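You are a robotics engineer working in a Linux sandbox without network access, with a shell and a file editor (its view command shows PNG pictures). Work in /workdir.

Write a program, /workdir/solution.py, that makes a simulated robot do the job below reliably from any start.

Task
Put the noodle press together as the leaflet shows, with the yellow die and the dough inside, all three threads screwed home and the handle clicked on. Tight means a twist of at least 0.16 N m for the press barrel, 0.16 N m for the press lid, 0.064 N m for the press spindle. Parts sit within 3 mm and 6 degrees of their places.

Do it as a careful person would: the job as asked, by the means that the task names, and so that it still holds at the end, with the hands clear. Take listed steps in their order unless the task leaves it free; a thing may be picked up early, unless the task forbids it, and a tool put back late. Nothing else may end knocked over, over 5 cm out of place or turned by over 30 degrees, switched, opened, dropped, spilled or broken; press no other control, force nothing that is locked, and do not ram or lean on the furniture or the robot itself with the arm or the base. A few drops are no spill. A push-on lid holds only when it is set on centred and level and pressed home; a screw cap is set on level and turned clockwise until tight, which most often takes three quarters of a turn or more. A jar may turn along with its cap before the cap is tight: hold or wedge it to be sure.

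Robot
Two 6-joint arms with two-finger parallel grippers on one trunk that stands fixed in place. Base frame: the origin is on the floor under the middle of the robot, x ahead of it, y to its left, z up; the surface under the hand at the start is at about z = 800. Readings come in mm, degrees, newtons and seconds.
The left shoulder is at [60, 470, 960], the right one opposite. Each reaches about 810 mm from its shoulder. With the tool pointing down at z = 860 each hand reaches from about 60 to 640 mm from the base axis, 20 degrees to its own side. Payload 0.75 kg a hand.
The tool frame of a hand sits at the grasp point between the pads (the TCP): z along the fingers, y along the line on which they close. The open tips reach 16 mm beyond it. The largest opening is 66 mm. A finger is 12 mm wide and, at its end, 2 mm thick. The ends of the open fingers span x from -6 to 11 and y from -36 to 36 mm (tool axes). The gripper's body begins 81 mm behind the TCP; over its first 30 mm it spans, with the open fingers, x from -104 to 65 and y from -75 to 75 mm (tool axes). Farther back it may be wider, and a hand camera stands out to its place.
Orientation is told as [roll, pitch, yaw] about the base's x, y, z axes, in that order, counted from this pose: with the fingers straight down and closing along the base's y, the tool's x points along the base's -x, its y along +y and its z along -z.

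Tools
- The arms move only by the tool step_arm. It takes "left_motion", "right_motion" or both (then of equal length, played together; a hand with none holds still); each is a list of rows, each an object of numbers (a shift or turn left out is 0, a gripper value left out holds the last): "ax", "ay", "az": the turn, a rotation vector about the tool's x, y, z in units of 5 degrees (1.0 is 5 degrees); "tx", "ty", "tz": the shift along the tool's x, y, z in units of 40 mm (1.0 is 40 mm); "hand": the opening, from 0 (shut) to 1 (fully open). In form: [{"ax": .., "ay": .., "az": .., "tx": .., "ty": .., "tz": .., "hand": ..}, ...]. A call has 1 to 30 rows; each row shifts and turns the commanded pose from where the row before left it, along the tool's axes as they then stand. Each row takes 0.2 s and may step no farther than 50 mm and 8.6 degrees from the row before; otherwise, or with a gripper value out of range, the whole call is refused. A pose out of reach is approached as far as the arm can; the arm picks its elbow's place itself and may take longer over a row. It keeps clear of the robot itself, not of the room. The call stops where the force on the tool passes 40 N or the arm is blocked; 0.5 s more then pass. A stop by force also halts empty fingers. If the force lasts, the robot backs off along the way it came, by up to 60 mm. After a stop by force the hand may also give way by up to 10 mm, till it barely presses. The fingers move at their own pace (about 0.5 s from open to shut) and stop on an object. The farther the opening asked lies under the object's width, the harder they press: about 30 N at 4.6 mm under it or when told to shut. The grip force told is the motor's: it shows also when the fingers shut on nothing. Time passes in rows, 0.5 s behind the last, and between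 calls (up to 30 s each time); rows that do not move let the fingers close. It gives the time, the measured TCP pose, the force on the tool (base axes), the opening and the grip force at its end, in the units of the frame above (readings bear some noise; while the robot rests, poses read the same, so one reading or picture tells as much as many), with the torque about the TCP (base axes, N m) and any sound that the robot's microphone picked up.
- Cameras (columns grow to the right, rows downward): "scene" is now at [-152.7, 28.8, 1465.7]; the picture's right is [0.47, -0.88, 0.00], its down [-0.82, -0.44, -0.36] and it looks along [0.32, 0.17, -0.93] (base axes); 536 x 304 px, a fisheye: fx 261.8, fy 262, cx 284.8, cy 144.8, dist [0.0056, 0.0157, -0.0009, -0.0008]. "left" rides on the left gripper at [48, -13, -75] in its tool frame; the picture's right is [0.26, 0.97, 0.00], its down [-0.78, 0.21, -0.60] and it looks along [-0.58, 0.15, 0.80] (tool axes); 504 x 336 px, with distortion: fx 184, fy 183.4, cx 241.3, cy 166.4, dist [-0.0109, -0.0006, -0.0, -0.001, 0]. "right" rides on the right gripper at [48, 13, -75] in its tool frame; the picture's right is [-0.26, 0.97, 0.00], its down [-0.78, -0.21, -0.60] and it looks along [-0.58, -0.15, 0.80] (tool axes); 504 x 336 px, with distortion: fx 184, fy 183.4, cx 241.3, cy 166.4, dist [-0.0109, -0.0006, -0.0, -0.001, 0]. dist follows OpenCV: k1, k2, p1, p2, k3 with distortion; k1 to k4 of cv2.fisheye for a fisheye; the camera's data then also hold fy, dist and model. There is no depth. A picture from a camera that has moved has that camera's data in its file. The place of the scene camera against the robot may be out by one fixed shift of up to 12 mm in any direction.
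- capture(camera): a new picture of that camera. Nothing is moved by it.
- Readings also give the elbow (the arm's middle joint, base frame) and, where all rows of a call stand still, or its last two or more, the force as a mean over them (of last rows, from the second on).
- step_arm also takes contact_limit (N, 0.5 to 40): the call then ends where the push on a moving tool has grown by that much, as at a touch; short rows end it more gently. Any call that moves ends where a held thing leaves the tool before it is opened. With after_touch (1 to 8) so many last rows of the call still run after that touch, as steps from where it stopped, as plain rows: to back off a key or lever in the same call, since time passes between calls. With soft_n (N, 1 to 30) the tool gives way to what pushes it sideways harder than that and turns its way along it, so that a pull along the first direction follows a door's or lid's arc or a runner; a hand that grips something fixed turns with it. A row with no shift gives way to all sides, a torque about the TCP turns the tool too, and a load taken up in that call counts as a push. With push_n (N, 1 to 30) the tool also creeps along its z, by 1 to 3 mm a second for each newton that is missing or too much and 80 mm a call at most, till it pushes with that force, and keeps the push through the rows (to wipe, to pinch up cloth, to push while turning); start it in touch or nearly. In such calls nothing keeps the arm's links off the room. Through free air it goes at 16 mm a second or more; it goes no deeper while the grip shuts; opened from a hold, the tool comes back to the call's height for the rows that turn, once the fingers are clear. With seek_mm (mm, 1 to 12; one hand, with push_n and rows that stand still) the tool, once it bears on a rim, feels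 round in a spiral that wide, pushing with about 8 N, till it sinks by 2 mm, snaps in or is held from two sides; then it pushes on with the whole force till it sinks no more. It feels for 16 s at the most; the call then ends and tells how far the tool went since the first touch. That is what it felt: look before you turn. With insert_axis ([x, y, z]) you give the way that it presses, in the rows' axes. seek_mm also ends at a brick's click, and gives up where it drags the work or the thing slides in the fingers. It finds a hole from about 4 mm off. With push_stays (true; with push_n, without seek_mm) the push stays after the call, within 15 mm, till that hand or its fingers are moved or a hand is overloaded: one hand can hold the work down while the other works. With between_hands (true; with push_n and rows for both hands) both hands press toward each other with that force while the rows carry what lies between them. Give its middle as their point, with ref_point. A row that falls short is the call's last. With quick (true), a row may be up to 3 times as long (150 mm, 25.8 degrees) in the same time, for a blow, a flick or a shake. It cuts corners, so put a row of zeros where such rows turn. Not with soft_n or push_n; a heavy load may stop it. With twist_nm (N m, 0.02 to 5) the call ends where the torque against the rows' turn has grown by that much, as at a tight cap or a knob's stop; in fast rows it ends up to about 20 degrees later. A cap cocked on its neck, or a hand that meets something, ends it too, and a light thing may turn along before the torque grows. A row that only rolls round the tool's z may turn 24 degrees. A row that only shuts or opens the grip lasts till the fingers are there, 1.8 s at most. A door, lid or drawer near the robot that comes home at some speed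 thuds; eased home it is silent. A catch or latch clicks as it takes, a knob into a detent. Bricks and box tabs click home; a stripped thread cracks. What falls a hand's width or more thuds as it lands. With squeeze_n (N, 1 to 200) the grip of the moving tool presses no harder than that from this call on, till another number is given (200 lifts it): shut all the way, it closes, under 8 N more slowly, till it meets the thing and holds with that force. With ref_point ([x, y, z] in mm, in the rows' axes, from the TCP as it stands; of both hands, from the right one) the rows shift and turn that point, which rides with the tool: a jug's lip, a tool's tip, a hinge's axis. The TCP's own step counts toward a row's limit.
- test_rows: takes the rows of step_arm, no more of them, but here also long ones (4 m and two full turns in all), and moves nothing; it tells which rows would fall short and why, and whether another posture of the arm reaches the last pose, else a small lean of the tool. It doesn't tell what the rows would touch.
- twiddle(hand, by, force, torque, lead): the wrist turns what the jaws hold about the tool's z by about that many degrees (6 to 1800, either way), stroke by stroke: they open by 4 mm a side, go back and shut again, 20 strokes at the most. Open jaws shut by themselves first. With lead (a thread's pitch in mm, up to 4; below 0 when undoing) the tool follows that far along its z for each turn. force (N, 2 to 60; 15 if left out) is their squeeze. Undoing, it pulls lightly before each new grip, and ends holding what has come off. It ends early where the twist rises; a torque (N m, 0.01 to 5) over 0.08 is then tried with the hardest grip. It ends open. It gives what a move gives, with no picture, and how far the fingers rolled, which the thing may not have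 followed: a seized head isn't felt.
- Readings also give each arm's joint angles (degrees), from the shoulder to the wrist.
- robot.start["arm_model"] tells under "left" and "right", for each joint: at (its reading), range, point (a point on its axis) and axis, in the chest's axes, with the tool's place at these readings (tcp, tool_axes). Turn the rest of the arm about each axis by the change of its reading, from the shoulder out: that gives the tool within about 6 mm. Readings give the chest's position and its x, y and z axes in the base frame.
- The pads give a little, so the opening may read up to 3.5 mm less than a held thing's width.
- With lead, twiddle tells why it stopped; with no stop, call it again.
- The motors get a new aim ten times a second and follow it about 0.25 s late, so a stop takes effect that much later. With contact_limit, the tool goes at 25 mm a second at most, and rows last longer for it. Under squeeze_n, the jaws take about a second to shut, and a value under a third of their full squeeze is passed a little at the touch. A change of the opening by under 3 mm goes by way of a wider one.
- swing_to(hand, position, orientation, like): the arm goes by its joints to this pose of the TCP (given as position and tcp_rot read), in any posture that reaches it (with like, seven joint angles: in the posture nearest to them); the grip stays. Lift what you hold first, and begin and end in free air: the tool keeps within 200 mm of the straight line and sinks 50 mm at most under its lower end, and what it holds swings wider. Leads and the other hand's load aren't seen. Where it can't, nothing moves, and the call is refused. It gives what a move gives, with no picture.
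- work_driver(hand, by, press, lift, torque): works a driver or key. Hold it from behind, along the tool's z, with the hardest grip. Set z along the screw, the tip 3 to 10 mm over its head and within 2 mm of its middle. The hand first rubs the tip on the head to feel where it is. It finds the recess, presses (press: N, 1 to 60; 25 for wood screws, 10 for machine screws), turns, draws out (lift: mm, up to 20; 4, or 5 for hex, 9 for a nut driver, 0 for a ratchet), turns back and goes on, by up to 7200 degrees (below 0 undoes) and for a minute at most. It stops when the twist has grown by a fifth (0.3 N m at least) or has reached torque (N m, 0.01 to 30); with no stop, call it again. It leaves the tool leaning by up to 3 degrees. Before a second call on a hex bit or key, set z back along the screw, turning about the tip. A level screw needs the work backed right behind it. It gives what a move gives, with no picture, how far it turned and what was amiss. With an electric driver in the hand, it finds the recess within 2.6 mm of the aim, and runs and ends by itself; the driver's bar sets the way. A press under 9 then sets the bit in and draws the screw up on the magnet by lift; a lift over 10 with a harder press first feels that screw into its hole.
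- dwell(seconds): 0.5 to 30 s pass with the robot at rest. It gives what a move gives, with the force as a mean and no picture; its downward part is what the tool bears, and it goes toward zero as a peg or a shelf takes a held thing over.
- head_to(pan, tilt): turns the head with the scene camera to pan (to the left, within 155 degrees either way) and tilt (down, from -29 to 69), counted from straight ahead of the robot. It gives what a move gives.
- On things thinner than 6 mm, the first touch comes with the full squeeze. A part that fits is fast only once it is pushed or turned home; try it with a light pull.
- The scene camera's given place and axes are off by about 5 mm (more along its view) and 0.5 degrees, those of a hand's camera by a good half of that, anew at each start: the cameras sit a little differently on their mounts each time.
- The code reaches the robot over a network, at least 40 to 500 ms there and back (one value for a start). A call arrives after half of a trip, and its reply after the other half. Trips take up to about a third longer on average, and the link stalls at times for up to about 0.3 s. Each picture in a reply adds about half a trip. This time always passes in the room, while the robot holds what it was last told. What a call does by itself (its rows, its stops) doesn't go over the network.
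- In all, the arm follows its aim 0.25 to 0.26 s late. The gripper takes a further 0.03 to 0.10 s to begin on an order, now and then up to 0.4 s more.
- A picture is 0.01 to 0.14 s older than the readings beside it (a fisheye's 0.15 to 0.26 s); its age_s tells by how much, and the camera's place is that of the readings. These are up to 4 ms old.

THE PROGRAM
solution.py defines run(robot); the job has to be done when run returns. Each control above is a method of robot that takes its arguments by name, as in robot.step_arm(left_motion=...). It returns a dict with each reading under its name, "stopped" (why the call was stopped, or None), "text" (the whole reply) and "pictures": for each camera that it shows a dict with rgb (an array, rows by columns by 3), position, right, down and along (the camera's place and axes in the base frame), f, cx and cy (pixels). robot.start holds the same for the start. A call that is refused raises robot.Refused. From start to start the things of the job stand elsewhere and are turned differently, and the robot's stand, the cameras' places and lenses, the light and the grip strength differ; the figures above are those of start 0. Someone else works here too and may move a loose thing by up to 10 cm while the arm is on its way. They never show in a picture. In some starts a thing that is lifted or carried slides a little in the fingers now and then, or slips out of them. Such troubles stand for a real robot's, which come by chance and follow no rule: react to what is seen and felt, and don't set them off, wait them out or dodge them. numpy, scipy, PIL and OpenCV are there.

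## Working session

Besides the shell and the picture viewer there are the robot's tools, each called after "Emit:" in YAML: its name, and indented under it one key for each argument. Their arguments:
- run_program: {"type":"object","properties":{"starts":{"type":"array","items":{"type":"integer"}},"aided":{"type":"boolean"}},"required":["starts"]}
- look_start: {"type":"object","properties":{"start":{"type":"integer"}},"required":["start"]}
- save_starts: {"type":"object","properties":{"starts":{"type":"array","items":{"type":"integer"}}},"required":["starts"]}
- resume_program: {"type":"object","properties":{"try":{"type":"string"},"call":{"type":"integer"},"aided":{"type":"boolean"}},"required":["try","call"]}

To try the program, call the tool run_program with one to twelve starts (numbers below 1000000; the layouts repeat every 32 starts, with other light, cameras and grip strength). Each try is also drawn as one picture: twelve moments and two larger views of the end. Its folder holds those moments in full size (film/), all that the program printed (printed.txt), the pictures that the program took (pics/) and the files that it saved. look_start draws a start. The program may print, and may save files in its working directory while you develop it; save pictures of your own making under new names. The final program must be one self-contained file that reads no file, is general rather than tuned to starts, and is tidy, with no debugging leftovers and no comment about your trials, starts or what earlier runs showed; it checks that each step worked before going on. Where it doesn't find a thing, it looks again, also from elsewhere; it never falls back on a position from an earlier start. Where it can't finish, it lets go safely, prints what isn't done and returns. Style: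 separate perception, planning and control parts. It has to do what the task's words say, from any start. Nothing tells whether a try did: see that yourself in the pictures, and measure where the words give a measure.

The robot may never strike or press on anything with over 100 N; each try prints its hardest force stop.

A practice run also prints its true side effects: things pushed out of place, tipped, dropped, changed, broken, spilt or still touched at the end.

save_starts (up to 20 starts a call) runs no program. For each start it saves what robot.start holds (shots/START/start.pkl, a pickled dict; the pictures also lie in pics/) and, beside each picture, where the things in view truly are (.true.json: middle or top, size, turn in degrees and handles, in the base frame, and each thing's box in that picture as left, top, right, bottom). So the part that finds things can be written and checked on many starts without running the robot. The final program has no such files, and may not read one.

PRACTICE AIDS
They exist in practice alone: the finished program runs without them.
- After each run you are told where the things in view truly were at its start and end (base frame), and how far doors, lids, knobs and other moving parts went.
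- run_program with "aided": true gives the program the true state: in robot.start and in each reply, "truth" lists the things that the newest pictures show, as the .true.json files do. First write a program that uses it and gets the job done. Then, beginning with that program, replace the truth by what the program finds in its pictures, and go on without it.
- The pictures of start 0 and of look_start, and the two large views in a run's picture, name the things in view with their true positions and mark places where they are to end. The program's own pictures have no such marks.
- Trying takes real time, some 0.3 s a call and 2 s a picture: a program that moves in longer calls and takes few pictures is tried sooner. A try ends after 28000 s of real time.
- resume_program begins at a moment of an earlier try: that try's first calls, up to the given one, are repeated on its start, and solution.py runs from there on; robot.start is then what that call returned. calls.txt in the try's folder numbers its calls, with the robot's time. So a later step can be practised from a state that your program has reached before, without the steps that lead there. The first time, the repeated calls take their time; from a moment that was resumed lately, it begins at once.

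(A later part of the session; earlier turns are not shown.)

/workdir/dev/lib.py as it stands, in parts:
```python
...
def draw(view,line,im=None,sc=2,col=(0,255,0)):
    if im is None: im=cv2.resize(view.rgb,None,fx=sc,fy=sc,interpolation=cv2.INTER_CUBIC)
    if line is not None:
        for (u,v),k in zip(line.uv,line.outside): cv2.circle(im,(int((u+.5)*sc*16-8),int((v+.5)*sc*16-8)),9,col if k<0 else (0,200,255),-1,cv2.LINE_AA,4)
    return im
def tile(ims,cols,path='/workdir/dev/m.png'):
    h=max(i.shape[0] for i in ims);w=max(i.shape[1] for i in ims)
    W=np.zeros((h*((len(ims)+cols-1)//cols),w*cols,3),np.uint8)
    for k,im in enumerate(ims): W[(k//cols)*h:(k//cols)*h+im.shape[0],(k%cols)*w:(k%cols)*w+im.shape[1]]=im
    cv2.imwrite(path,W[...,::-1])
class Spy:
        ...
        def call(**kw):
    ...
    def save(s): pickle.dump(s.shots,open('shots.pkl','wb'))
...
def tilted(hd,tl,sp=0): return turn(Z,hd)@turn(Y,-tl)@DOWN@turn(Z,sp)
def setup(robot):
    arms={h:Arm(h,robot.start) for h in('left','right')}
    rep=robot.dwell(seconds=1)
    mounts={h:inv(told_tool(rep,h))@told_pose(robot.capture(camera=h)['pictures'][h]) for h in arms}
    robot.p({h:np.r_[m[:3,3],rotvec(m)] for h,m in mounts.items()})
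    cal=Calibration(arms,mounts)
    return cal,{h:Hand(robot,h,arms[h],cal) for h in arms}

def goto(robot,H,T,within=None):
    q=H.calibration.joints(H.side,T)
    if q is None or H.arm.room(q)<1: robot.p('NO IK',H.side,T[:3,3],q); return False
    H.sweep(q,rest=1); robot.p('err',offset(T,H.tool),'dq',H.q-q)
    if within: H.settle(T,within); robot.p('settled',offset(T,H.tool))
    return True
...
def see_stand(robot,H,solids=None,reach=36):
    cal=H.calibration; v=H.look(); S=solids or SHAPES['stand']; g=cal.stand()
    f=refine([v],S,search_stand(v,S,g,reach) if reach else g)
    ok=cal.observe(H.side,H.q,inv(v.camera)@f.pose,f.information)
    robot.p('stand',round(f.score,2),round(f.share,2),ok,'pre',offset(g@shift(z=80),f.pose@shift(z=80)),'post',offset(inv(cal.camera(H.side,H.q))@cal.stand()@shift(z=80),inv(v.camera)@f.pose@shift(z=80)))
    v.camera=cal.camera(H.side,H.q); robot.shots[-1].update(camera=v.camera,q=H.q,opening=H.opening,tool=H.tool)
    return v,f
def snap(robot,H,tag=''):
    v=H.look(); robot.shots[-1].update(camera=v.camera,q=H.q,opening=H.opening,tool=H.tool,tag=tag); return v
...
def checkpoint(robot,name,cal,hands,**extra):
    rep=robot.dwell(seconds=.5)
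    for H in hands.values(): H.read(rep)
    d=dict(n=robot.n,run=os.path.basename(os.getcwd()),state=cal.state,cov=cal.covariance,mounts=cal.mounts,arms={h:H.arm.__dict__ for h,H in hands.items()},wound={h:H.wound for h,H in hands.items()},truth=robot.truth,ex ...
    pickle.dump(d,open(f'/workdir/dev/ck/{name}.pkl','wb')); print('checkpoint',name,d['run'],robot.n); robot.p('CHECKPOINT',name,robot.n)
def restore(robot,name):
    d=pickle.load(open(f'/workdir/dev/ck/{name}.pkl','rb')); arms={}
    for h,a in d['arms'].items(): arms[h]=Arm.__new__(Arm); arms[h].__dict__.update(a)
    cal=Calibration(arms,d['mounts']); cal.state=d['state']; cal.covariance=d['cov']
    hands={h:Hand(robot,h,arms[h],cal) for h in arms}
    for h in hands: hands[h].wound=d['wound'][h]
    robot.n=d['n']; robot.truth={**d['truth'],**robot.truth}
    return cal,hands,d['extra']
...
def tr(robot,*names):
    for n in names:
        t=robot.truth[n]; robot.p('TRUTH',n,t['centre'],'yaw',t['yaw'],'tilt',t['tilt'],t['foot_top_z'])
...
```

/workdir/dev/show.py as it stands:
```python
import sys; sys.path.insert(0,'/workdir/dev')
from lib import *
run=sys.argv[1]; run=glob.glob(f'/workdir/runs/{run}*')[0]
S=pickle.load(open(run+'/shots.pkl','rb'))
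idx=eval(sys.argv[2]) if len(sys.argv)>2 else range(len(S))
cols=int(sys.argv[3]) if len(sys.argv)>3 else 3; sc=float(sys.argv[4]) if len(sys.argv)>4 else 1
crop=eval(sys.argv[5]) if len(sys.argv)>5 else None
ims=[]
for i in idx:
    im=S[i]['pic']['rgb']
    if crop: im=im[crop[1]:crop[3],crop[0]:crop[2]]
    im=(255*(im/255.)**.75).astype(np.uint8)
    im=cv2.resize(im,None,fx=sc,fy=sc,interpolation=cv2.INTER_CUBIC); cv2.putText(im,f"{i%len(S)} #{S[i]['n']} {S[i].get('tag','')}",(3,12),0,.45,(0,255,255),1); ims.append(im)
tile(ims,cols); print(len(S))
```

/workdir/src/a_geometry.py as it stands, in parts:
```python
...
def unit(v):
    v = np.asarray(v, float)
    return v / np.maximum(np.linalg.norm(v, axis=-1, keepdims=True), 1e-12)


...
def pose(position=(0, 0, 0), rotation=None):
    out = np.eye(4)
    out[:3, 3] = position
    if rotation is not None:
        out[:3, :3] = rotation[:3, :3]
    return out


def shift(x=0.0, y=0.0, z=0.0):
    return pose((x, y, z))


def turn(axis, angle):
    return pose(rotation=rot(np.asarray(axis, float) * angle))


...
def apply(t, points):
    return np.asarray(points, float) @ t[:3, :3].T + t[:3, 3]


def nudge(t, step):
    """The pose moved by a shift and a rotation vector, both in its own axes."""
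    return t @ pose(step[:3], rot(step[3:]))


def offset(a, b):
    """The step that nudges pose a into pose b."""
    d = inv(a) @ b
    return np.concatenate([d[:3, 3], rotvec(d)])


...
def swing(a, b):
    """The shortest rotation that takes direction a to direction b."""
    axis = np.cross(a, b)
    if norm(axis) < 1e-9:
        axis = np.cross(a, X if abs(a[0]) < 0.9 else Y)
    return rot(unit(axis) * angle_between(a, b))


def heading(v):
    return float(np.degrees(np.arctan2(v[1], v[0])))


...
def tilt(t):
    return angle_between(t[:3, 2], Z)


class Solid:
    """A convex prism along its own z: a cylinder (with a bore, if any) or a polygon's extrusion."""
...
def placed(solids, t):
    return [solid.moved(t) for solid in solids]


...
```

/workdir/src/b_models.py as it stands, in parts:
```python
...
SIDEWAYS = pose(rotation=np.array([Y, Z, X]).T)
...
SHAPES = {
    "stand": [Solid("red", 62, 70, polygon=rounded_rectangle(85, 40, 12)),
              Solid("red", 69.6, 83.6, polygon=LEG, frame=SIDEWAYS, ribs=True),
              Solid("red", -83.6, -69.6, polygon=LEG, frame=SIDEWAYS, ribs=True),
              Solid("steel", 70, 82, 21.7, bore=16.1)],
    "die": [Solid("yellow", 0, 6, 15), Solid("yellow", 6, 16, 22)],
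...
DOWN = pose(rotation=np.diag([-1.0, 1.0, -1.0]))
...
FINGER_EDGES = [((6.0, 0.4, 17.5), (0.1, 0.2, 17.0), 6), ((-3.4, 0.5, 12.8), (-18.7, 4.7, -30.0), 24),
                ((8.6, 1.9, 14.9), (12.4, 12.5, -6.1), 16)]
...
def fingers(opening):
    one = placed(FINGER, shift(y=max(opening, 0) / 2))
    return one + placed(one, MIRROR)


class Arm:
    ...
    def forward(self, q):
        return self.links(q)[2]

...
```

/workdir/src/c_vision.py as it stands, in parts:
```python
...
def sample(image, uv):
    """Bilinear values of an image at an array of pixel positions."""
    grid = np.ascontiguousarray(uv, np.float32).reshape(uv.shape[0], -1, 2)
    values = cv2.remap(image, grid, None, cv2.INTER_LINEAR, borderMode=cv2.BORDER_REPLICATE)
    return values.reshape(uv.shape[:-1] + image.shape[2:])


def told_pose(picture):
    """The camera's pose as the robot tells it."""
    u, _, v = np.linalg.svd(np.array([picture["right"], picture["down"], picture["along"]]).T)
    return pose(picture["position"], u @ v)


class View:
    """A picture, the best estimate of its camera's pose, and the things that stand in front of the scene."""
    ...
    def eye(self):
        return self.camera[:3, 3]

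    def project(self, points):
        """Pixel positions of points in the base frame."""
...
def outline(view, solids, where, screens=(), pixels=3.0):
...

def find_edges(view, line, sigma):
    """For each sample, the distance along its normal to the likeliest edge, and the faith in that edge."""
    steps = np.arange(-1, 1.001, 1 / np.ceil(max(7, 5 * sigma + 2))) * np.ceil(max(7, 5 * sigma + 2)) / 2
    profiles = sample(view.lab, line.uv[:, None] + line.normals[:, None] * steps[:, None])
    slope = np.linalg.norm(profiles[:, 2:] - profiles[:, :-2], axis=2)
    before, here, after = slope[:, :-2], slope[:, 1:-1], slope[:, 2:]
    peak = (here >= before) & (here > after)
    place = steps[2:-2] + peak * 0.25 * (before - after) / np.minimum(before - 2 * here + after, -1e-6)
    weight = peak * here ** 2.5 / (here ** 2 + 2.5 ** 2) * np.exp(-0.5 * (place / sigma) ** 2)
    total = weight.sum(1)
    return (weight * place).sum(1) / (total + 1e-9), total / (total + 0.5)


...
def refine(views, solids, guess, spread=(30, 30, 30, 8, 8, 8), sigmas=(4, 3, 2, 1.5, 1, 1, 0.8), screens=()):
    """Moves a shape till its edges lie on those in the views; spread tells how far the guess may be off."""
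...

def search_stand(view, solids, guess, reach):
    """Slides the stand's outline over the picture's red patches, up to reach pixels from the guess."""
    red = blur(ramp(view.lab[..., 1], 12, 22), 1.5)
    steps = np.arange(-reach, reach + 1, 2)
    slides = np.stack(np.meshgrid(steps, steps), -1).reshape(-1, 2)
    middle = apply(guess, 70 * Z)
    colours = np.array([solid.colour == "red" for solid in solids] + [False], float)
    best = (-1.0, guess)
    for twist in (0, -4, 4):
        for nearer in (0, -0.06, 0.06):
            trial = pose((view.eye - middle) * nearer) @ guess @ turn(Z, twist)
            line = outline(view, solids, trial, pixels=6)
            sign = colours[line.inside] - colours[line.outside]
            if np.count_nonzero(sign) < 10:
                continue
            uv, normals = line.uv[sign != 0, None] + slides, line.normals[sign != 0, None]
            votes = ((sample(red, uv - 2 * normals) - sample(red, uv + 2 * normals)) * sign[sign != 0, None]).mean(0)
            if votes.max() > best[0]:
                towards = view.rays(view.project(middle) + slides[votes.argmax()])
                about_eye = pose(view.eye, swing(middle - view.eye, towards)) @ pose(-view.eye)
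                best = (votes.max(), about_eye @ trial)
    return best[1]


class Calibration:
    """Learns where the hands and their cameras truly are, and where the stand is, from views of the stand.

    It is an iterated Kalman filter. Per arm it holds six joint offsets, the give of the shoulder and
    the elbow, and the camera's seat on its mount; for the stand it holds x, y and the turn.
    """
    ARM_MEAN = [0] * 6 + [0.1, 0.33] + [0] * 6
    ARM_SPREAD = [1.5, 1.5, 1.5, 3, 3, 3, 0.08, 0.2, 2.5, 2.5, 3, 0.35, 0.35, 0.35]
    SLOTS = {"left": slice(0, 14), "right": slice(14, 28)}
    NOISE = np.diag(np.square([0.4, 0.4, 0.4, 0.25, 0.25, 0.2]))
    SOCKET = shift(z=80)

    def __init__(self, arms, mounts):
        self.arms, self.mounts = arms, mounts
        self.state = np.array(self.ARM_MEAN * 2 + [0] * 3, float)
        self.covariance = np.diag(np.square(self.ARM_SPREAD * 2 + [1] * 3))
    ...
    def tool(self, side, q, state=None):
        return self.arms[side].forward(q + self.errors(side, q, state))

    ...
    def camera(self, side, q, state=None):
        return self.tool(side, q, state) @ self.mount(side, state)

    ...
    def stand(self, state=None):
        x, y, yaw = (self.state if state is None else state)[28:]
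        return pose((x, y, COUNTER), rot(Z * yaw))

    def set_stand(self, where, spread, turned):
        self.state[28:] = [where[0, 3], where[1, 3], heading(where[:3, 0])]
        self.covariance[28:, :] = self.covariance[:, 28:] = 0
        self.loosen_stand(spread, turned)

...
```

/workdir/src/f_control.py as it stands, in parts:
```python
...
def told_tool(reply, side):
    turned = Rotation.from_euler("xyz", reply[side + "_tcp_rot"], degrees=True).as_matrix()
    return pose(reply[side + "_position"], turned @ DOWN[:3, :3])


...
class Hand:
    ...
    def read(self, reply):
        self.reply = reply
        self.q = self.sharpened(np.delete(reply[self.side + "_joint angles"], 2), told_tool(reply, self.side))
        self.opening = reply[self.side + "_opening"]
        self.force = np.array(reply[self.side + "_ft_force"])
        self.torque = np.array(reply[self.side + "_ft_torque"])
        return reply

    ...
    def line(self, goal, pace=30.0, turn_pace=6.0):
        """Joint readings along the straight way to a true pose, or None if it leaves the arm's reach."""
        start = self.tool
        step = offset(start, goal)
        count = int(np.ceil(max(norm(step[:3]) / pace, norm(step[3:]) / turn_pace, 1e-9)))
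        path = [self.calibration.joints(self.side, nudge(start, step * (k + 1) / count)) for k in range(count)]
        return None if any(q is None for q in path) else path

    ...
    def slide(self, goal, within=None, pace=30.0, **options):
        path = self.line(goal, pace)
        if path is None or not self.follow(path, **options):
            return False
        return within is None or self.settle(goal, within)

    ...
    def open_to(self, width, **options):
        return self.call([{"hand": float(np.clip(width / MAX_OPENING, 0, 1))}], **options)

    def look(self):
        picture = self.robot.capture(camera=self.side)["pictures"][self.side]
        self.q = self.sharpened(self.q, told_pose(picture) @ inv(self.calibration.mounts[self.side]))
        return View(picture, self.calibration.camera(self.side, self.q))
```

View /workdir/dev/m.png

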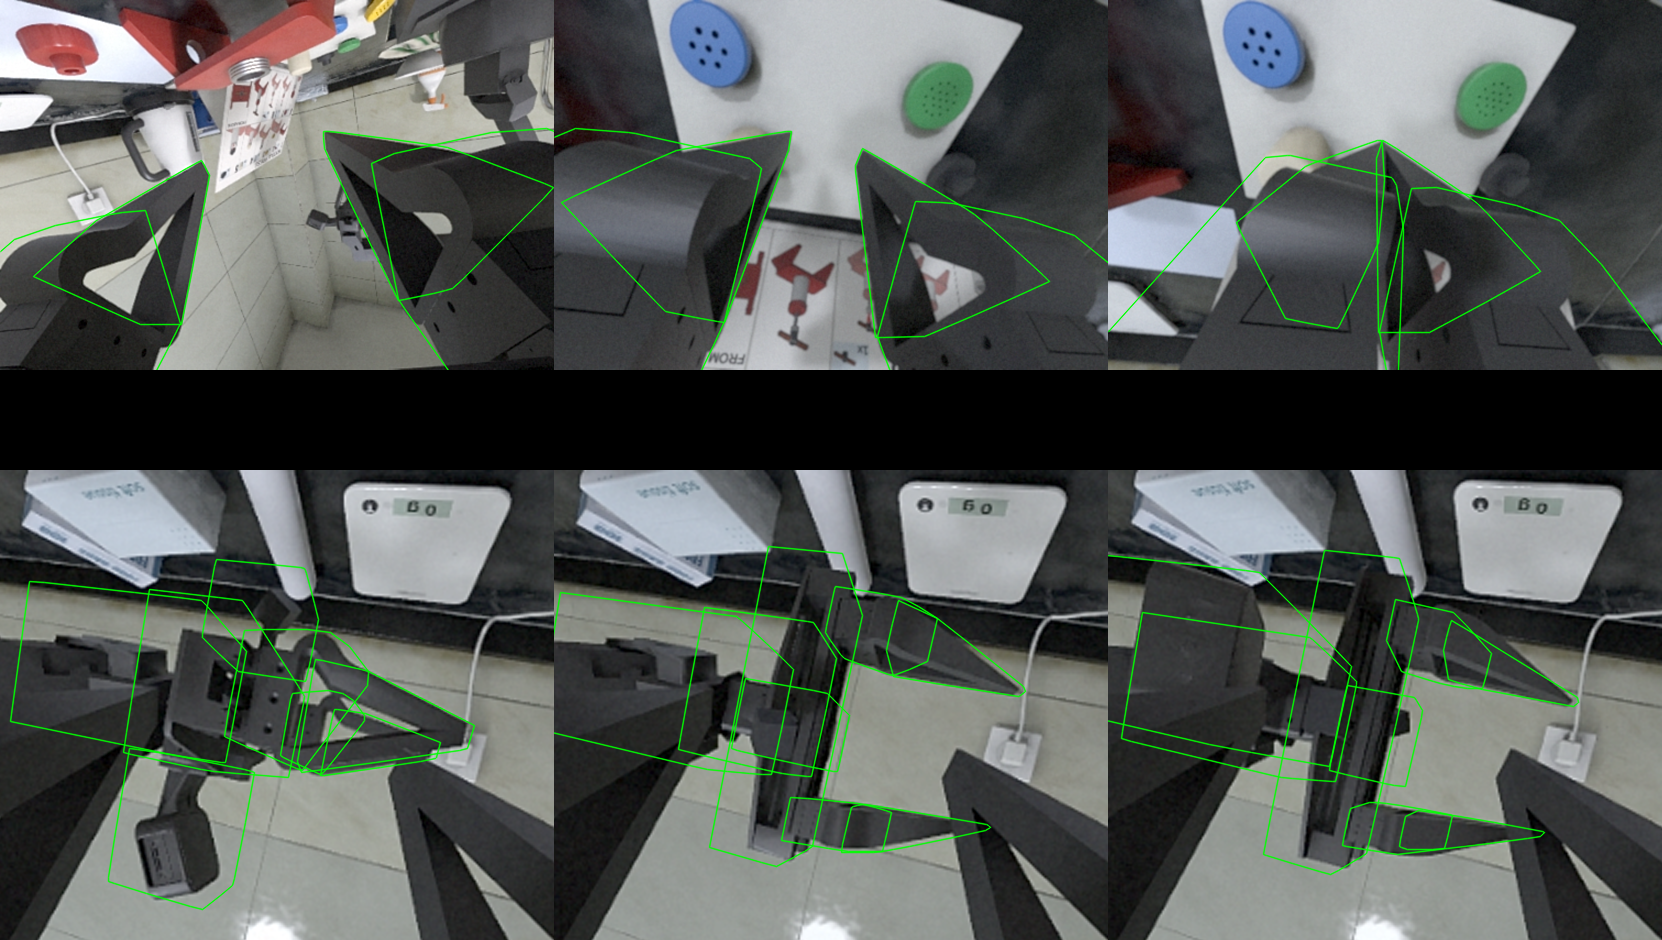

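```bash
cd /workdir; python - <<'EOF'
p='src/c_vision.py'; s=open(p).read()
s=s.replace('''def search_stand(''','''def fit_mount(shots, nominal):
    """How the camera sits on its mount, from (picture, opening) pairs: the step and its information."""
    prior = np.diag(1 / np.square(Calibration.ARM_SPREAD[8:]))
    views = [(View(picture, nominal), opening) for picture, opening in shots]
    points = np.vstack([np.linspace(a, b, count) for a, b, count in FINGER_EDGES])
    tangents = np.vstack([np.tile(unit(np.subtract(b, a)), (count, 1)) for a, b, count in FINGER_EDGES])
    step = np.zeros(6)
    for sigma in (6, 6, 5, 4, 4, 3, 3, 2, 2, 1.5, 1, 1, 0.8):
        information, pull = np.zeros((6, 6)), np.zeros(6)
        for view, opening in views:
            for side in ([1, 1, 1], [1, -1, 1]):
                edge = (points + Y * opening / 2) * side
                moved = []
                for change in np.vstack([0.01 * np.eye(6), np.zeros(6)]):
                    view.camera = nudge(nominal, step + change)
                    moved.append(view.project(edge))
                uv = moved.pop()
                normals = unit((view.project(edge + 0.1 * tangents * side) - uv)[:, ::-1] * [1, -1])
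                error, faith = find_edges(view, uv, normals, sigma)
                jacobian = ((np.array(moved) - uv) * normals).sum(2).T / 0.01
                weight = (faith / (1.5 * sigma)) ** 2
                information += jacobian.T @ (jacobian * weight[:, None])
                pull += jacobian.T @ (weight * error)
        step = step + np.linalg.solve(information + prior, pull - prior @ step)
    return step, information


def search_stand(''')
s=s.replace("def find_edges(view, line, sigma):","def find_edges(view, uv, normals, sigma):").replace("profiles = sample(view.lab, line.uv[:, None] + line.normals[:, None] * steps[:, None])","profiles = sample(view.lab, uv[:, None] + normals[:, None] * steps[:, None])").replace("find_edges(view, line, sigma)","find_edges(view, line.uv, line.normals, sigma)")
s=s.replace("0.08, 0.2, 2.5, 2.5, 3, 0.35, 0.35, 0.35]","0.08, 0.2, 1.8, 1.8, 4, 0.3, 0.3, 0.3]")
s=s.replace('''    def set_stand(''','''    def set_mount(self, side, step, information):
        slots = np.arange(len(self.state))[self.SLOTS[side]][8:]
        self.state[slots] = step
        self.covariance[slots, :] = self.covariance[:, slots] = 0
        self.covariance[np.ix_(slots, slots)] = (np.linalg.inv(information + np.diag(1 / np.square(self.ARM_SPREAD[8:])))
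                                                 + np.diag(np.square([0.3, 0.3, 0.5, 0, 0, 0])))

    def set_stand(''')
open(p,'w').write(s)
p='src/f_control.py'; s=open(p).read()
s=s.replace("return View(picture, self.calibration.camera(self.side, self.q))","return View(picture, self.calibration.camera(self.side, self.q), placed(fingers(self.opening), self.tool))")
open(p,'w').write(s)
p='dev/lib.py'; s=open(p).read()
s=s.replace('''    mounts={h:inv(told_tool(rep,h))@told_pose(robot.capture(camera=h)['pictures'][h]) for h in arms}''','''    pics={h:robot.capture(camera=h)['pictures'][h] for h in arms}
    mounts={h:inv(told_tool(rep,h))@told_pose(pics[h]) for h in arms}''').replace('''    cal=Calibration(arms,mounts)
    return''','''    cal=Calibration(arms,mounts)
    for h in arms: cal.set_mount(h,*fit_mount([(pics[h],rep[h+'_opening'])],mounts[h])); robot.p('mount',cal.state[cal.SLOTS[h]][8:])
    return''')
s+='''
def sview(s):
    return View(s['pic'],s['camera'],placed(fingers(s['opening']),s['tool']))
'''
open(p,'w').write(s)
p='src/b_models.py'; s=open(p).read()
a=s.index('    "die":'); b=s.index("}\n\nDOWN")
s=s[:a]+'''    "die": [Solid("yellow", 0, 4.5, 15), Solid("yellow", 4.5, 15.5, 22)],
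    "barrel": [Solid("steel", 0, 100, 26, bore=23)],
    "dough": [Solid("beige", 0, 50, 20.5)],
    "piston": [Solid("black", 0, 12, 22), Solid("black", 12, 24, 11)],
    "lid": [Solid("red", 0, 17, 30), Solid("red", 17, 31, 13, bore=6)],
    "spindle": [Solid("steel", 0, 60, 5.7), Solid("steel", 60, 78, 13), Solid("steel", 78, 92, 4.7)],
    "handle": [Solid("black", 0, 32, 12), Solid("brown", -56.5, 56.5, 7.5, frame=shift(z=22) @ SIDEWAYS)],
'''+s[b:]
open(p,'w').write(s)
EOF
cat > dev/t3.py <<'EOF'
import sys; sys.path.insert(0,'/workdir/dev')
from lib import *
S=pickle.load(open('/workdir/runs/011_start13/shots.pkl','rb')); ck=pickle.load(open('/workdir/dev/ck/a13.pkl','rb'))
t=time.time()
for i in (0,16,2,3,4): print(fit_mount([(S[i]['pic'],66)],ck['mounts']['left'])[0])
print(time.time()-t)
V=[sview(s) for s in S[21:24]]; ims=[]
for vs in ([V[0]],[V[1]],[V[2]],V):
    best=None
    for tl in ([0,0,0],[20,0,0],[-20,0,0],[0,20,0],[0,-20,0]):
        f=refine(vs,SHAPES['die'],pose([213,371,813],rot(tl))@shift(z=-8),spread=(30,30,30,20,20,1),sigmas=(5,4,3,3,2,2,1.5,1,1,.8))
        if best is None or f.score>best.score: best=f
    print(apply(best.pose,Z*8),best.pose[:3,2],tilt(best.pose),best.score)
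for v in V: ims.append(draw(v,outline(v,SHAPES['die'],best.pose),sc=5)[300:800,950:1450])
tile(ims,3); print(time.time()-t)
EOF
python dev/t3.py
```

```text
[-1.49 -0.6   2.46  0.    0.04  0.05]
[-1.42 -0.6   2.41 -0.01 -0.    0.08]
[-1.35 -0.62  2.54  0.01 -0.02  0.04]
[ 0.1   1.58 -4.13 -0.11 -0.01  0.42]
[-1.47 -0.39  2.36  0.07  0.03 -0.04]
0.38848161697387695
[212.48 372.32 811.8 ] [-0.47 -0.09  0.88] 28.88895855741252 0.840378950642327
[211.54 369.63 807.2 ] [0.04 0.4  0.92] 23.60510430871965 0.8012371738031439
[211.52 372.07 813.39] [-0.44 -0.04  0.9 ] 25.928580790255978 0.8276033725754819
[211.68 372.09 812.97] [-0.44 -0.07  0.9 ] 26.326924136794013 0.8118841056660677
2.5929811000823975
```

View /workdir/dev/m.png

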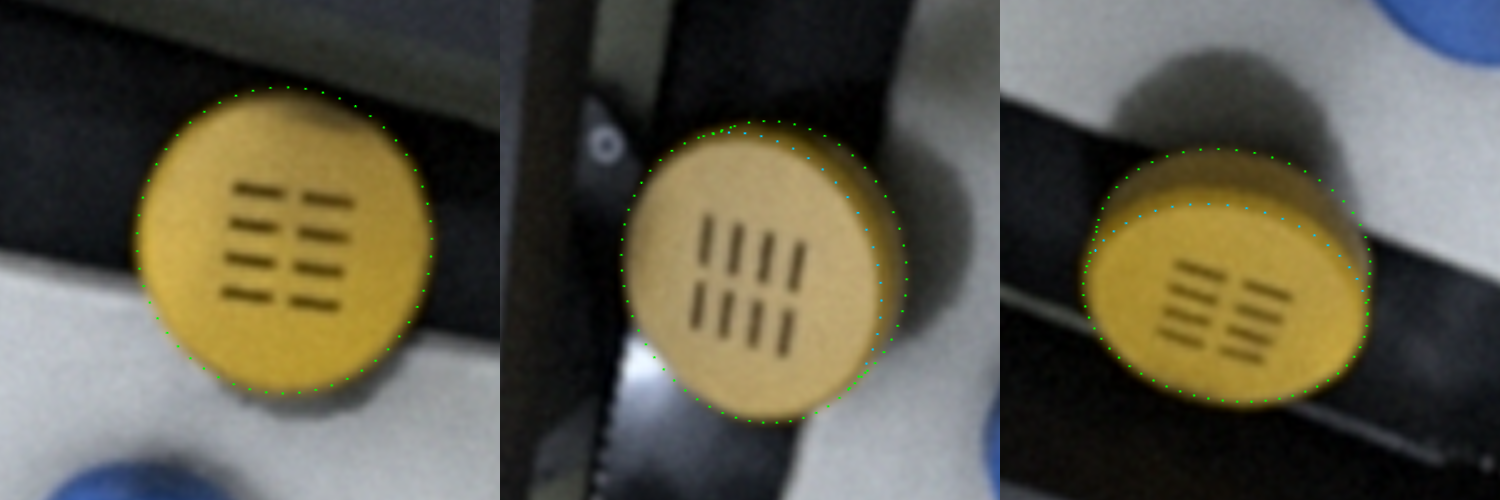

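```bash
cd /workdir; sed -i 's|"die": \[.*|"die": [Solid("yellow", 0, 4.5, 15), Solid("yellow", 4.5, 14, 22), Solid("yellow", 14, 16, 20)],|' src/b_models.py; python dev/t3.py | tail -3; cat >> dev/lib.py <<'EOF'
def grasp_pose(part,height,azimuth,lean=0):
    """tool pose: TCP on the part's axis at that height; azimuth = base heading of the tool's -x"""
    R=swing(Z,part[:3,2])
    return pose(apply(part,Z*height),R)@turn(Z,azimuth)@turn(Y,-lean)@DOWN
def fit_part(robot,views,name,guess,spread=(20,20,20,8,8,1),sigmas=(4,3,2,2,1.5,1,1,.8),screens=()):
    f=refine(views,SHAPES[name],guess,spread=spread,sigmas=sigmas,screens=screens)
    h=max(s.z1 for s in SHAPES[name][:1 if name=='handle' else 9])
    robot.p('FIT',name,apply(f.pose,Z*h/2),'axis',f.pose[:3,2],'tilt',round(tilt(f.pose),1),'score',round(f.score,2),round(f.share,2)); tr(robot,name)
    robot.shots[-1].setdefault('fits',[]).append((name,f.pose)); return f
def in_hand(robot,H,name,held):
    v=snap(robot,H,'held'); f=fit_part(robot,[v],name,H.tool@held,spread=(5,2,5,3,8,1)); out=inv(H.tool)@f.pose
    robot.p('held',out[:3,3],out[:3,2],'was',held[:3,3],held[:3,2]); return out
def tool_for(H,held,target,azimuth):
    """tool pose that brings the held part's axis onto the target's, tool's -x heading about azimuth"""
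    T=target@inv(held); d=azimuth-heading(-T[:3,0])
    return target@turn(Z,d)@inv(held)
EOF
python - <<'EOF'
p='/workdir/dev/show.py'; s=open(p).read()
s=s.replace("    if crop: im=im","    if crop: im=im").replace("; cv2.putText(im","""
    if len(sys.argv)>6:
        for n,P in S[i].get('fits',[]):
            v=sview(S[i]); l=outline(v,SHAPES[n],P); l.uv=l.uv-(crop[:2] if crop else 0); draw(v,l,im,sc)
    cv2.putText(im""")
open(p,'w').write(s)
EOF
cat > solution.py <<'EOF'
import sys; sys.path.insert(0,'/workdir/dev')
from lib import *
@runner
def run(robot):
    cal,hands,_=restore(robot,'a13'); L,R=hands['left'],hands['right']
    die=pose([212,372,813],swing(Z,unit([-.39,-.05,.92])))@shift(z=-8)
    G=grasp_pose(die,21,0)
    goto(robot,L,G@shift(z=-60)); v=snap(robot,L); L.open_to(58)
    die=fit_part(robot,[v],'die',die,spread=(10,10,10,2,2,1)).pose
    G=grasp_pose(die,21,0)
    L.slide(G@shift(z=-20),within=1); L.slide(G,within=1,pace=10); robot.p('at',offset(G,L.tool)); snap(robot,L,'open')
    L.open_to(0); snap(robot,L,'shut'); tr(robot,'die')
    held=inv(L.tool)@die
    L.slide(shift(z=60)@L.tool,rest=1)
    held=in_hand(robot,L,'die',held)
    seat=cal.stand()@shift(z=77.5); az=heading(seat[:3,3]-L.arm.shoulder)
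    goto(robot,L,shift(z=60)@L.tool)
    goto(robot,L,tool_for(L,held,seat@shift(z=40),az)); see_stand(robot,L,reach=0); held=in_hand(robot,L,'die',held)
    seat=cal.stand()@shift(z=77.5)
    L.slide(tool_for(L,held,seat@shift(z=12),az),within=.6); see_stand(robot,L,reach=0); held=in_hand(robot,L,'die',held)
    robot.p('rel',offset(seat,L.tool@held)); snap(robot,R)
    checkpoint(robot,'b13',cal,hands,held=held)
    for k in range(4):
        L.call([{'tz':.1}]*5,contact_limit=6); robot.p('rel',(inv(seat)@L.tool@held)[:3,3])
        if L.reply['stopped']: break
    snap(robot,L); snap(robot,R); tr(robot,'die')
    L.call([STILL]*5,push_n=8,seek_mm=4); robot.p('rel',(inv(seat)@L.tool@held)[:3,3]); robot.p(L.reply['text'][:100])
    snap(robot,L); snap(robot,R); tr(robot,'die','stand')
    L.open_to(56); L.call([{'tz':-.5}]*3); snap(robot,L); snap(robot,R); tr(robot,'die','stand')
    checkpoint(robot,'c13',cal,hands)
EOF
```

```text
[212.67 372.12 816.37] [-0.35 -0.08  0.93] 21.0892652820686 0.6848045533274332
[211.38 372.23 814.36] [-0.38 -0.01  0.92] 22.57225080164261 0.6422170338705487
2.325371026992798
```

Emit:
resume_program:
  try: "011_start13"
  call: 58
  aided: true

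```text
start 13: the program ran to its end; ended at 131 s after 37 calls; force stops 0; side effects: none; picture: runs/012_start13/film.png
truly, at the start (base frame, mm): noodle press stand middle [343.0, 189.0, 841.0], turned 6.0 degrees; yellow noodle die middle [213.0, 371.0, 813.0], turned 96.0 degrees; dough log middle [345.0, 385.0, 835.0], turned 81.0 degrees; press piston middle [330.0, 569.0, 817.0], turned -12.0 degrees; press barrel middle [243.0, -44.0, 860.0], turned 65.0 degrees; press lid middle [501.0, 100.0, 816.0], turned 18.0 degrees; press spindle middle [239.0, 74.0, 846.0], turned -150.0 degrees; press handle middle [273.0, -184.0, 826.0], turned 52.0 degrees; blue noodle die middle [277.0, 360.0, 818.0], turned -87.0 degrees; carton flap middle [702.0, -490.0, 824.0], turned to 0.0 degrees (shut 0.0, open 170.0); white draining board middle [319.0, 437.0, 805.0], turned -87.0 degrees; full tissue pack middle [661.0, -296.0, 836.0]; green noodle die middle [270.0, 510.0, 818.0], turned -87.0 degrees; noodle press leaflet middle [540.0, 535.0, 933.0], turned -90.0 degrees; food bag carton middle [780.0, -439.0, 826.0], turned -147.0 degrees
truly, at the end (base frame, mm): noodle press stand middle [335.0, 198.0, 841.0], turned 9.0 degrees; yellow noodle die middle [213.0, 371.0, 813.0], turned 96.0 degrees; dough log middle [345.0, 385.0, 835.0], turned 81.0 degrees; press piston middle [330.0, 569.0, 817.0], turned -12.0 degrees; press barrel middle [243.0, -44.0, 860.0], turned 65.0 degrees; press lid middle [501.0, 100.0, 816.0], turned 18.0 degrees; press spindle middle [239.0, 74.0, 846.0], turned -150.0 degrees; press handle middle [273.0, -184.0, 826.0], turned 52.0 degrees; white draining board middle [325.0, -75.0, 820.0],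 turned -90.0 degrees; blue noodle die middle [277.0, 360.0, 818.0], turned -87.0 degrees; large folded baking paper sheet middle [532.0, 125.0, 800.0], its own corners [[453.0, -55.0, 800.0], [453.0, -55.0, 800.0], [452.0, 305.0, 800.0], [452.0, 305.0, 800.0]], 52% lying open; white draining board middle [319.0, 437.0, 805.0], turned -87.0 degrees; green noodle die middle [270.0, 510.0, 818.0], turned -87.0 degrees; kettle switch middle [653.0, 333.0, 838.0], turned to 0.0 degrees (shut 0.0, open 14.0); noodle press leaflet middle [540.0, 535.0, 933.0], turned -90.0 degrees; kitchen scale tare button middle [677.0, -9.0, 819.0], slid to -0.0 (shut 0.0, open 2.0)
truly, parts that move: carton flap turns from 0 (shut) to 170 (open) degrees: 0 at the start, 0 to 0 on the way, 0 at the end; kettle switch turns from 0 (shut) to 14 (open) degrees: 0 at the start, 0 to 0 on the way, 0 at the end; kitchen scale tare button slides from 0 (shut) to 2 (open) mm: -0 at the start, -0 to -0 on the way, -0 at the end
checkpoint b13 012_start13 81
checkpoint c13 012_start13 95
```

```bash
cd /workdir; cat runs/012_start13/log.txt | cut -c1-260; python dev/show.py 012 'range(len(S))' 4 1 '(60,0,440,260)' f
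```

```text
  #59 93.8 step {'left_motion': 30} [175.9, 369.6, 875.3] [2.5, -18.9, -4.3] F [0.9, -1.2, 0.5] T [0.07, 0.08, 0.04] o 65.5 0.0  {'left hand out of reach, approached as far as the arm can': "row 29 (row 29: the arm would meet the robot's body; short by 1.0 mm 
err [-0.86  3.53  0.43 -0.3   1.64 10.72] dq [ -3.02  -0.25  -0.38   2.17   0.04 -15.1 ]
  #60 capture left 0
  #61 94.7 step {'left_motion': 1} [175.8, 369.8, 875.2] [2.5, -18.9, -4.3] F [1.1, -1.9, 0.4] T [0.06, 0.01, 0.02] o 57.7 0.0  
FIT die [210.19 370.95 815.05] axis [-0.38 -0.04  0.92] tilt 22.5 score 0.59 1.0
TRUTH die [213.0, 371.0, 813.0] yaw 96.0 tilt 23 [796.0, 829.0]
  #62 95.8 step {'left_motion': 2} [175.7, 369.9, 875.1] [2.5, -18.9, -4.3] F [0.0, -2.0, -0.7] T [0.04, 0.05, 0.02] o 57.7 0.1  {'left hand out of reach, approached as far as the arm can': "row 1 (row 1: the arm would meet the robot's body; short by 22.0 mm a
  #63 96.6 step {'left_motion': 6} [175.7, 369.9, 875.0] [2.5, -18.9, -4.3] F [0.0, -0.7, 1.4] T [0.07, 0.06, 0.0] o 57.7 0.1  {'left hand out of reach, approached as far as the arm can': "row 1 (row 1: the arm would meet the robot's body; short by 12.0 mm and
at [ -0.77   3.81 -56.77  -1.12   1.17  10.85]
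  #64 capture left 1
  #65 97.8 step {'left_motion': 1} [175.7, 369.7, 874.9] [2.4, -18.9, -4.2] F [0.1, -0.4, 1.1] T [0.1, 0.05, 0.01] o 0.0 19.0  
  #66 capture left 2
TRUTH die [213.0, 371.0, 813.0] yaw 96.0 tilt 23 [796.0, 829.0]
  #67 99.3 step {'left_motion': 4} [175.5, 369.3, 931.1] [2.1, -18.9, -4.6] F [0.6, -0.1, -2.2] T [-0.12, -0.03, -0.03] o 0.0 18.9  
  #68 capture left 3
FIT die [209.53 370.91 880.09] axis [-0.28 -0.04  0.96] tilt 16.7 score 0.23 0.81
TRUTH die [213.0, 371.0, 813.0] yaw 96.0 tilt 23 [796.0, 829.0]
held [-2.98 -5.64 69.68] [-0.08  0.03 -1.  ] was [-1.83 -5.01 77.49] [ 0.02  0.02 -1.  ]
  #69 100.6 step {'left_motion': 3} [174.8, 367.1, 991.5] [2.0, -18.6, -5.8] F [0.0, -1.5, -1.7] T [-0.08, -0.07, -0.04] o 0.0 18.9  
err [ 0.27 -1.07 -0.89  0.21  0.35  0.36] dq [-0.1   0.16 -0.28  0.43  0.09 -0.57]
  #70 103.0 step {'left_motion': 9} [334.3, 192.5, 984.2] [-1.9, -5.8, -38.4] F [-2.3, 3.2, 0.2] T [0.1, 0.03, -0.02] o 0.0 19.0  
err [ 0.75 -0.09  2.42 -0.19  0.23 -0.4 ] dq [ 0.1   0.15  0.28 -0.21 -0.2   0.59]
  #71 capture left 4
stand 0.78 0.7 True pre [ 0.03  0.6   0.15 -0.42 -0.    0.07] post [ 0.02  0.47  0.13 -0.36 -0.01  0.06]
  #72 capture left 5
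FIT die [341.56 192.41 915.58] axis [-0.09  0.05  0.99] tilt 5.9 score 0.36 0.86
TRUTH die [213.0, 371.0, 813.0] yaw 96.0 tilt 23 [796.0, 829.0]
held [-0.98 -4.48 76.67] [ 0.02  0.01 -1.  ] was [-2.98 -5.64 69.68] [-0.08  0.03 -1.  ]
  #73 104.5 step {'left_motion': 1} [341.6, 186.5, 967.4] [-3.0, 0.4, -39.1] F [-2.2, 3.3, -0.1] T [-0.06, -0.03, 0.02] o 0.0 18.8  
  #74 105.4 step {'left_motion': 2} [342.8, 185.8, 964.4] [-2.6, -0.1, -39.3] F [2.8, -3.3, 1.7] T [0.02, 0.11, 0.02] o 0.0 18.3  
  #75 106.4 step {'left_motion': 2} [339.8, 187.2, 965.9] [-3.1, 0.6, -38.9] F [2.6, -2.9, -1.1] T [-0.03, -0.12, 0.01] o 0.0 19.5  
  #76 107.4 step {'left_motion': 2} [344.9, 183.3, 967.7] [-2.9, -1.1, -39.1] F [-2.2, 1.7, 0.3] T [0.07, 0.09, 0.02] o 0.0 19.4  
  #77 108.3 step {'left_motion': 2} [338.7, 186.6, 964.2] [-2.8, 0.7, -39.1] F [1.9, -0.3, 0.8] T [-0.06, -0.08, 0.01] o 0.0 18.9  
  #78 capture left 6
stand 0.78 0.65 True pre [-0.03  0.47 -0.08 -0.2   0.09 -0.05] post [-0.01  0.35 -0.05 -0.16  0.07 -0.05]
  #79 capture left 7
FIT die [340.66 190.47 881.68] axis [-0.09  0.07  0.99] tilt 6.4 score 0.58 0.9
TRUTH die [213.0, 371.0, 813.0] yaw 96.0 tilt 23 [796.0, 829.0]
held [-4.16 -4.08 90.34] [ 0.14  0.   -0.99] was [-0.98 -4.48 76.67] [ 0.02  0.01 -1.  ]
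rel [ -1.22   0.54  -3.77  -2.91  -5.9  -41.01]
  #80 capture right 8
  #81 110.0 dwel {'seconds': 0.5} [338.4, 186.8, 963.9] [-2.8, 0.8, -39.1] F [0.4, -0.6, 0.7] T [-0.03, -0.11, -0.01] o 0.0 18.5  
CHECKPOINT b13 81
  #82 111.6 step {'left_motion': 5, 'contact_limit': 6} [336.8, 187.1, 945.7] [-2.8, 0.8, -39.1] F [1.1, -1.3, 0.6] T [0.09, 0.06, -0.01] o 0.0 18.9  
rel [ -3.46   0.99 -22.09]
  #83 113.2 step {'left_motion': 5, 'contact_limit': 6} [336.2, 186.7, 926.1] [-2.8, 0.8, -39.0] F [0.0, -0.9, 1.6] T [0.05, 0.01, -0.05] o 0.0 19.1  
rel [ -4.35   0.36 -41.76]
  #84 114.7 step {'left_motion': 5, 'contact_limit': 6} [335.6, 186.3, 905.9] [-2.8, 0.8, -38.9] F [0.8, -0.1, 1.3] T [0.08, 0.05, -0.01] o 0.0 18.6  
rel [ -5.29  -0.32 -62.04]
  #85 116.3 step {'left_motion': 5, 'contact_limit': 6} [334.9, 184.1, 887.4] [-2.8, 0.5, -39.0] F [1.3, -0.8, 3.9] T [0.12, 0.12, -0.01] o 0.0 18.6  
rel [ -6.28  -3.16 -80.64]
  #86 capture left 9
  #87 capture right 10
TRUTH die [213.0, 371.0, 813.0] yaw 96.0 tilt 23 [796.0, 829.0]
  #88 122.6 step {'left_motion': 5, 'push_n': 8, 'seek_mm': 4} [338.8, 184.6, 879.7] [-3.0, 0.3, -38.9] F [0.2, -0.1, 0.3] T [0.01, -0.05, -0.03] o 0.0 19.0 stopped in row 5 (left hand): it sank and bears again, or is held from two sides; the commanded pose is
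rel [ -2.66  -3.67 -88.39]
t: 122.6
left_position: [338.8, 184.6, 879.7]
left_tcp_rot: [-3.0, 0.3, -38.9]
left_ft_force: [0.2, 
  #89 capture left 11
  #90 capture right 12
TRUTH die [213.0, 371.0, 813.0] yaw 96.0 tilt 23 [796.0, 829.0]
TRUTH stand [343.0, 189.0, 841.0] yaw 6.0 tilt 0 [800.0, 882.0]
  #91 128.3 step {'left_motion': 1} [340.5, 184.7, 880.7] [-3.1, 0.0, -38.4] F [0.8, -0.7, -3.2] T [-0.09, -0.21, 0.08] o 4.6 0.0  
  #92 129.5 step {'left_motion': 3} [337.4, 187.8, 931.9] [-3.0, 1.3, -38.9] F [-1.0, -0.3, -1.5] T [-0.1, -0.02, 0.0] o 55.4 0.0  
  #93 capture left 13
  #94 capture right 14
TRUTH die [213.0, 371.0, 813.0] yaw 96.0 tilt 23 [796.0, 829.0]
TRUTH stand [335.0, 198.0, 841.0] yaw 9.0 tilt 0 [800.0, 882.0]
  #95 130.8 dwel {'seconds': 0.5} [337.5, 187.8, 932.4] [-3.0, 1.3, -39.0] F [0.1, 0.0, -1.7] T [-0.07, -0.07, -0.02] o 55.4 0.1  
CHECKPOINT c13 95
15
```

View /workdir/dev/m.png

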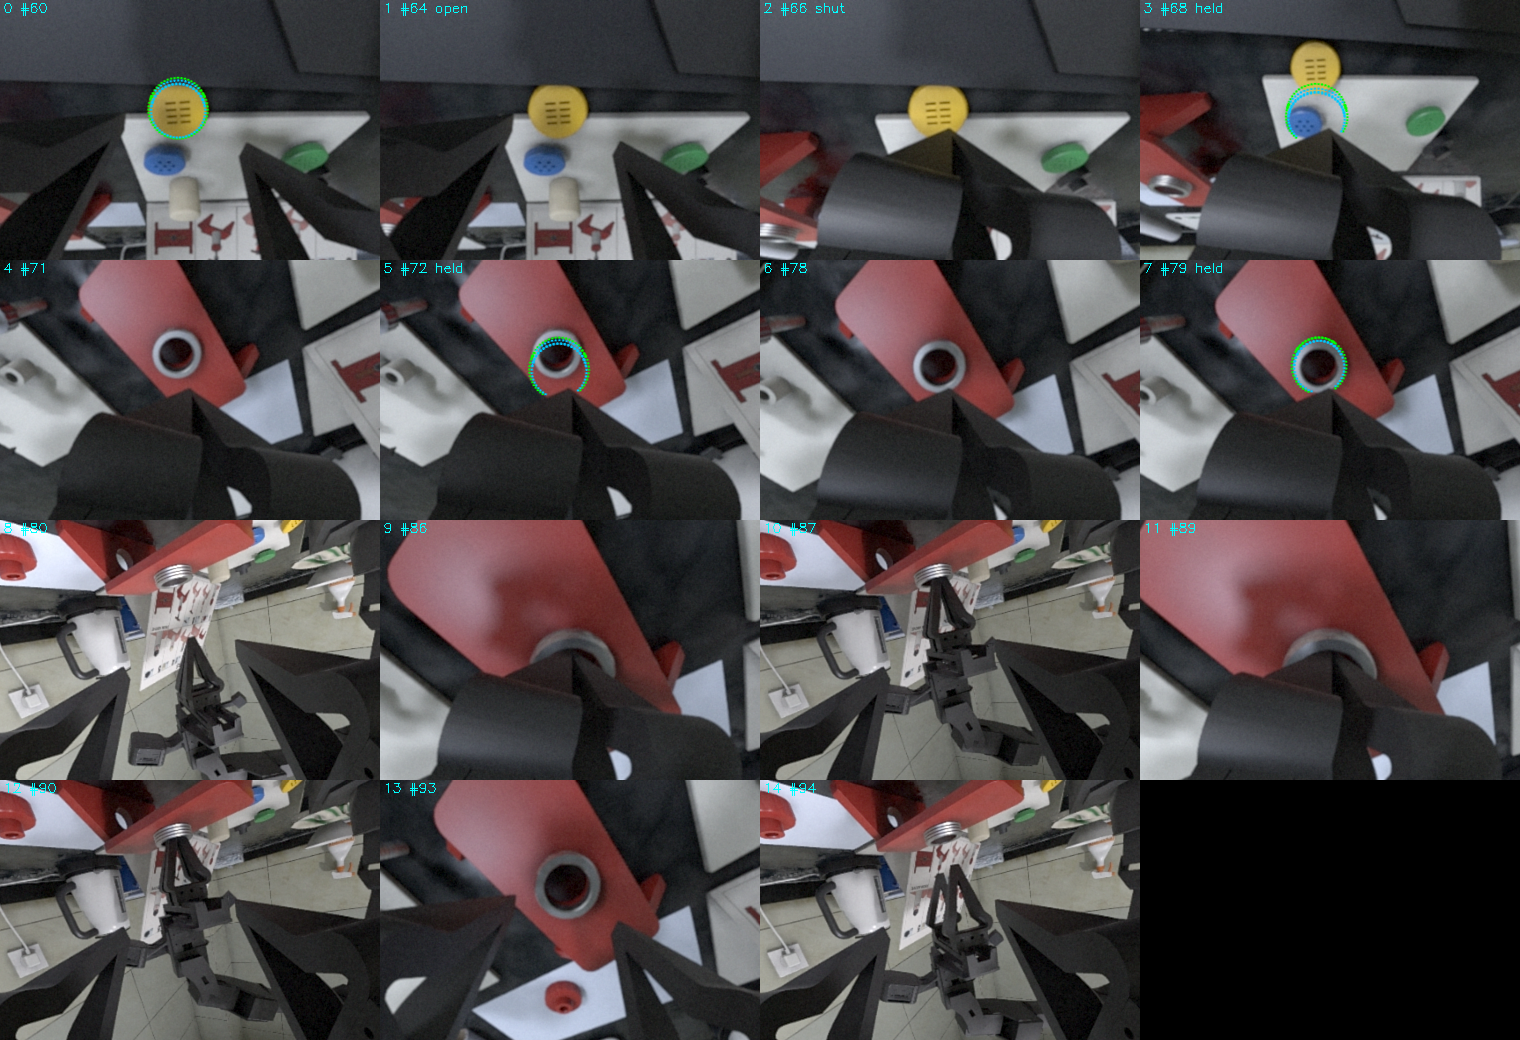

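```bash
cd /workdir; grep -o "stopped in row 5.*" runs/012_start13/log.txt | head -2; grep -o "{'left hand out.*" runs/012_start13/log.txt | head -2; cat > solution.py <<'EOF'
import sys; sys.path.insert(0,'/workdir/dev')
from lib import *
@runner
def run(robot):
    cal,hands,_=restore(robot,'a13'); L,R=hands['left'],hands['right']; A=L.arm
    goto(robot,L,pose([300,400,1000],DOWN)); L.read(robot.dwell(seconds=.5))
    here=A.forward(L.q); out=[]; t=time.time()
    for y in (370,120):
      for x in (170,200,230,260):
        for tl,sp in ((0,0),(0,90),(0,180),(20,0),(-20,0),(40,0)):
            T=pose([x,y,1000],tilted(0,tl,sp))
            rows=[row(offset(here,T))]+[row(np.r_[T[:3,:3].T@[0,0,-8],0,0,0])]*25
            r=robot.test_rows(left_motion=rows); out.append((x,y,tl,sp,r['text']))
            robot.p(x,y,tl,sp,r['text'][:170].replace('\n',' | '))
    robot.p(r, time.time()-t)
    goto(robot,L,pose([343,189,1000],tilted(-40,0,0))); L.read(robot.dwell(seconds=.5))
    aim=A.forward(L.q); qc=L.q.copy(); data=[]
    for d in [1]*8+[-1]*16+[1]*16+[0,0]:
        qc=qc+d*.15*np.array([.6,1,-1,1,1,1]); T=A.forward(qc); L.call([row(offset(aim,T))]); aim=T; data.append(np.r_[qc,L.q])
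    np.save('steps.npy',data)
EOF
```

```text
stopped in row 5 (left hand): it sank and bears again, or is held from two sides; the commanded pose is now the measured one {'the left tool went since the first touch': [2.9, 0.5, -7.0], 'stopped in row 5 (left hand)': 'it sank and bears again, or is held from two sides; the commanded pose is now the measured one'}
{'left hand out of reach, approached as far as the arm can': "row 29 (row 29: the arm would meet the robot's body; short by 1.0 mm and 5.0 degrees)"}
{'left hand out of reach, approached as far as the arm can': "row 1 (row 1: the arm would meet the robot's body; short by 22.0 mm and 5.0 degrees)"}
```

Emit:
resume_program:
  try: "011_start13"
  call: 58

```text
start 13: the program ran to its end; ended at 131 s after 94 calls; force stops 0; side effects: none; picture: runs/013_start13/film.png
truly, at the start (base frame, mm): noodle press stand middle [343.0, 189.0, 841.0], turned 6.0 degrees; yellow noodle die middle [213.0, 371.0, 813.0], turned 96.0 degrees; dough log middle [345.0, 385.0, 835.0], turned 81.0 degrees; press piston middle [330.0, 569.0, 817.0], turned -12.0 degrees; press barrel middle [243.0, -44.0, 860.0], turned 65.0 degrees; press lid middle [501.0, 100.0, 816.0], turned 18.0 degrees; press spindle middle [239.0, 74.0, 846.0], turned -150.0 degrees; press handle middle [273.0, -184.0, 826.0], turned 52.0 degrees; blue noodle die middle [277.0, 360.0, 818.0], turned -87.0 degrees; carton flap middle [702.0, -490.0, 824.0], turned to 0.0 degrees (shut 0.0, open 170.0); white draining board middle [319.0, 437.0, 805.0], turned -87.0 degrees; full tissue pack middle [661.0, -296.0, 836.0]; green noodle die middle [270.0, 510.0, 818.0], turned -87.0 degrees; noodle press leaflet middle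 [540.0, 535.0, 933.0], turned -90.0 degrees; food bag carton middle [780.0, -439.0, 826.0], turned -147.0 degrees
truly, at the end (base frame, mm): noodle press stand middle [343.0, 189.0, 841.0], turned 6.0 degrees; yellow noodle die middle [213.0, 371.0, 813.0], turned 96.0 degrees; dough log middle [345.0, 385.0, 835.0], turned 81.0 degrees; press piston middle [330.0, 569.0, 817.0], turned -12.0 degrees; press barrel middle [243.0, -44.0, 860.0], turned 65.0 degrees; press lid middle [501.0, 100.0, 816.0], turned 18.0 degrees; press spindle middle [239.0, 74.0, 846.0], turned -150.0 degrees; press handle middle [273.0, -184.0, 826.0], turned 52.0 degrees; white draining board middle [325.0, -75.0, 820.0], turned -90.0 degrees; blue noodle die middle [277.0, 360.0, 818.0], turned -87.0 degrees; large folded baking paper sheet middle [532.0, 125.0, 800.0], its own corners [[453.0, -55.0, 800.0], [453.0, -55.0, 800.0], [452.0, 305.0, 800.0], [452.0, 305.0, 800.0]], 52% lying open; white draining board middle [319.0, 437.0, 805.0], turned -87.0 degrees; green noodle die middle [270.0, 510.0, 818.0], turned -87.0 degrees; kettle switch middle [653.0, 333.0, 838.0], turned to 0.0 degrees (shut 0.0, open 14.0); noodle press leaflet middle [540.0, 535.0, 933.0], turned -90.0 degrees; unwrapped baking paper roll middle [665.0, -115.0, 825.0], turned 0.0 degrees
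truly, parts that move: carton flap turns from 0 (shut) to 170 (open) degrees: 0 at the start, 0 to 0 on the way, 0 at the end; kettle switch turns from 0 (shut) to 14 (open) degrees: 0 at the start, 0 to 0 on the way, 0 at the end
```

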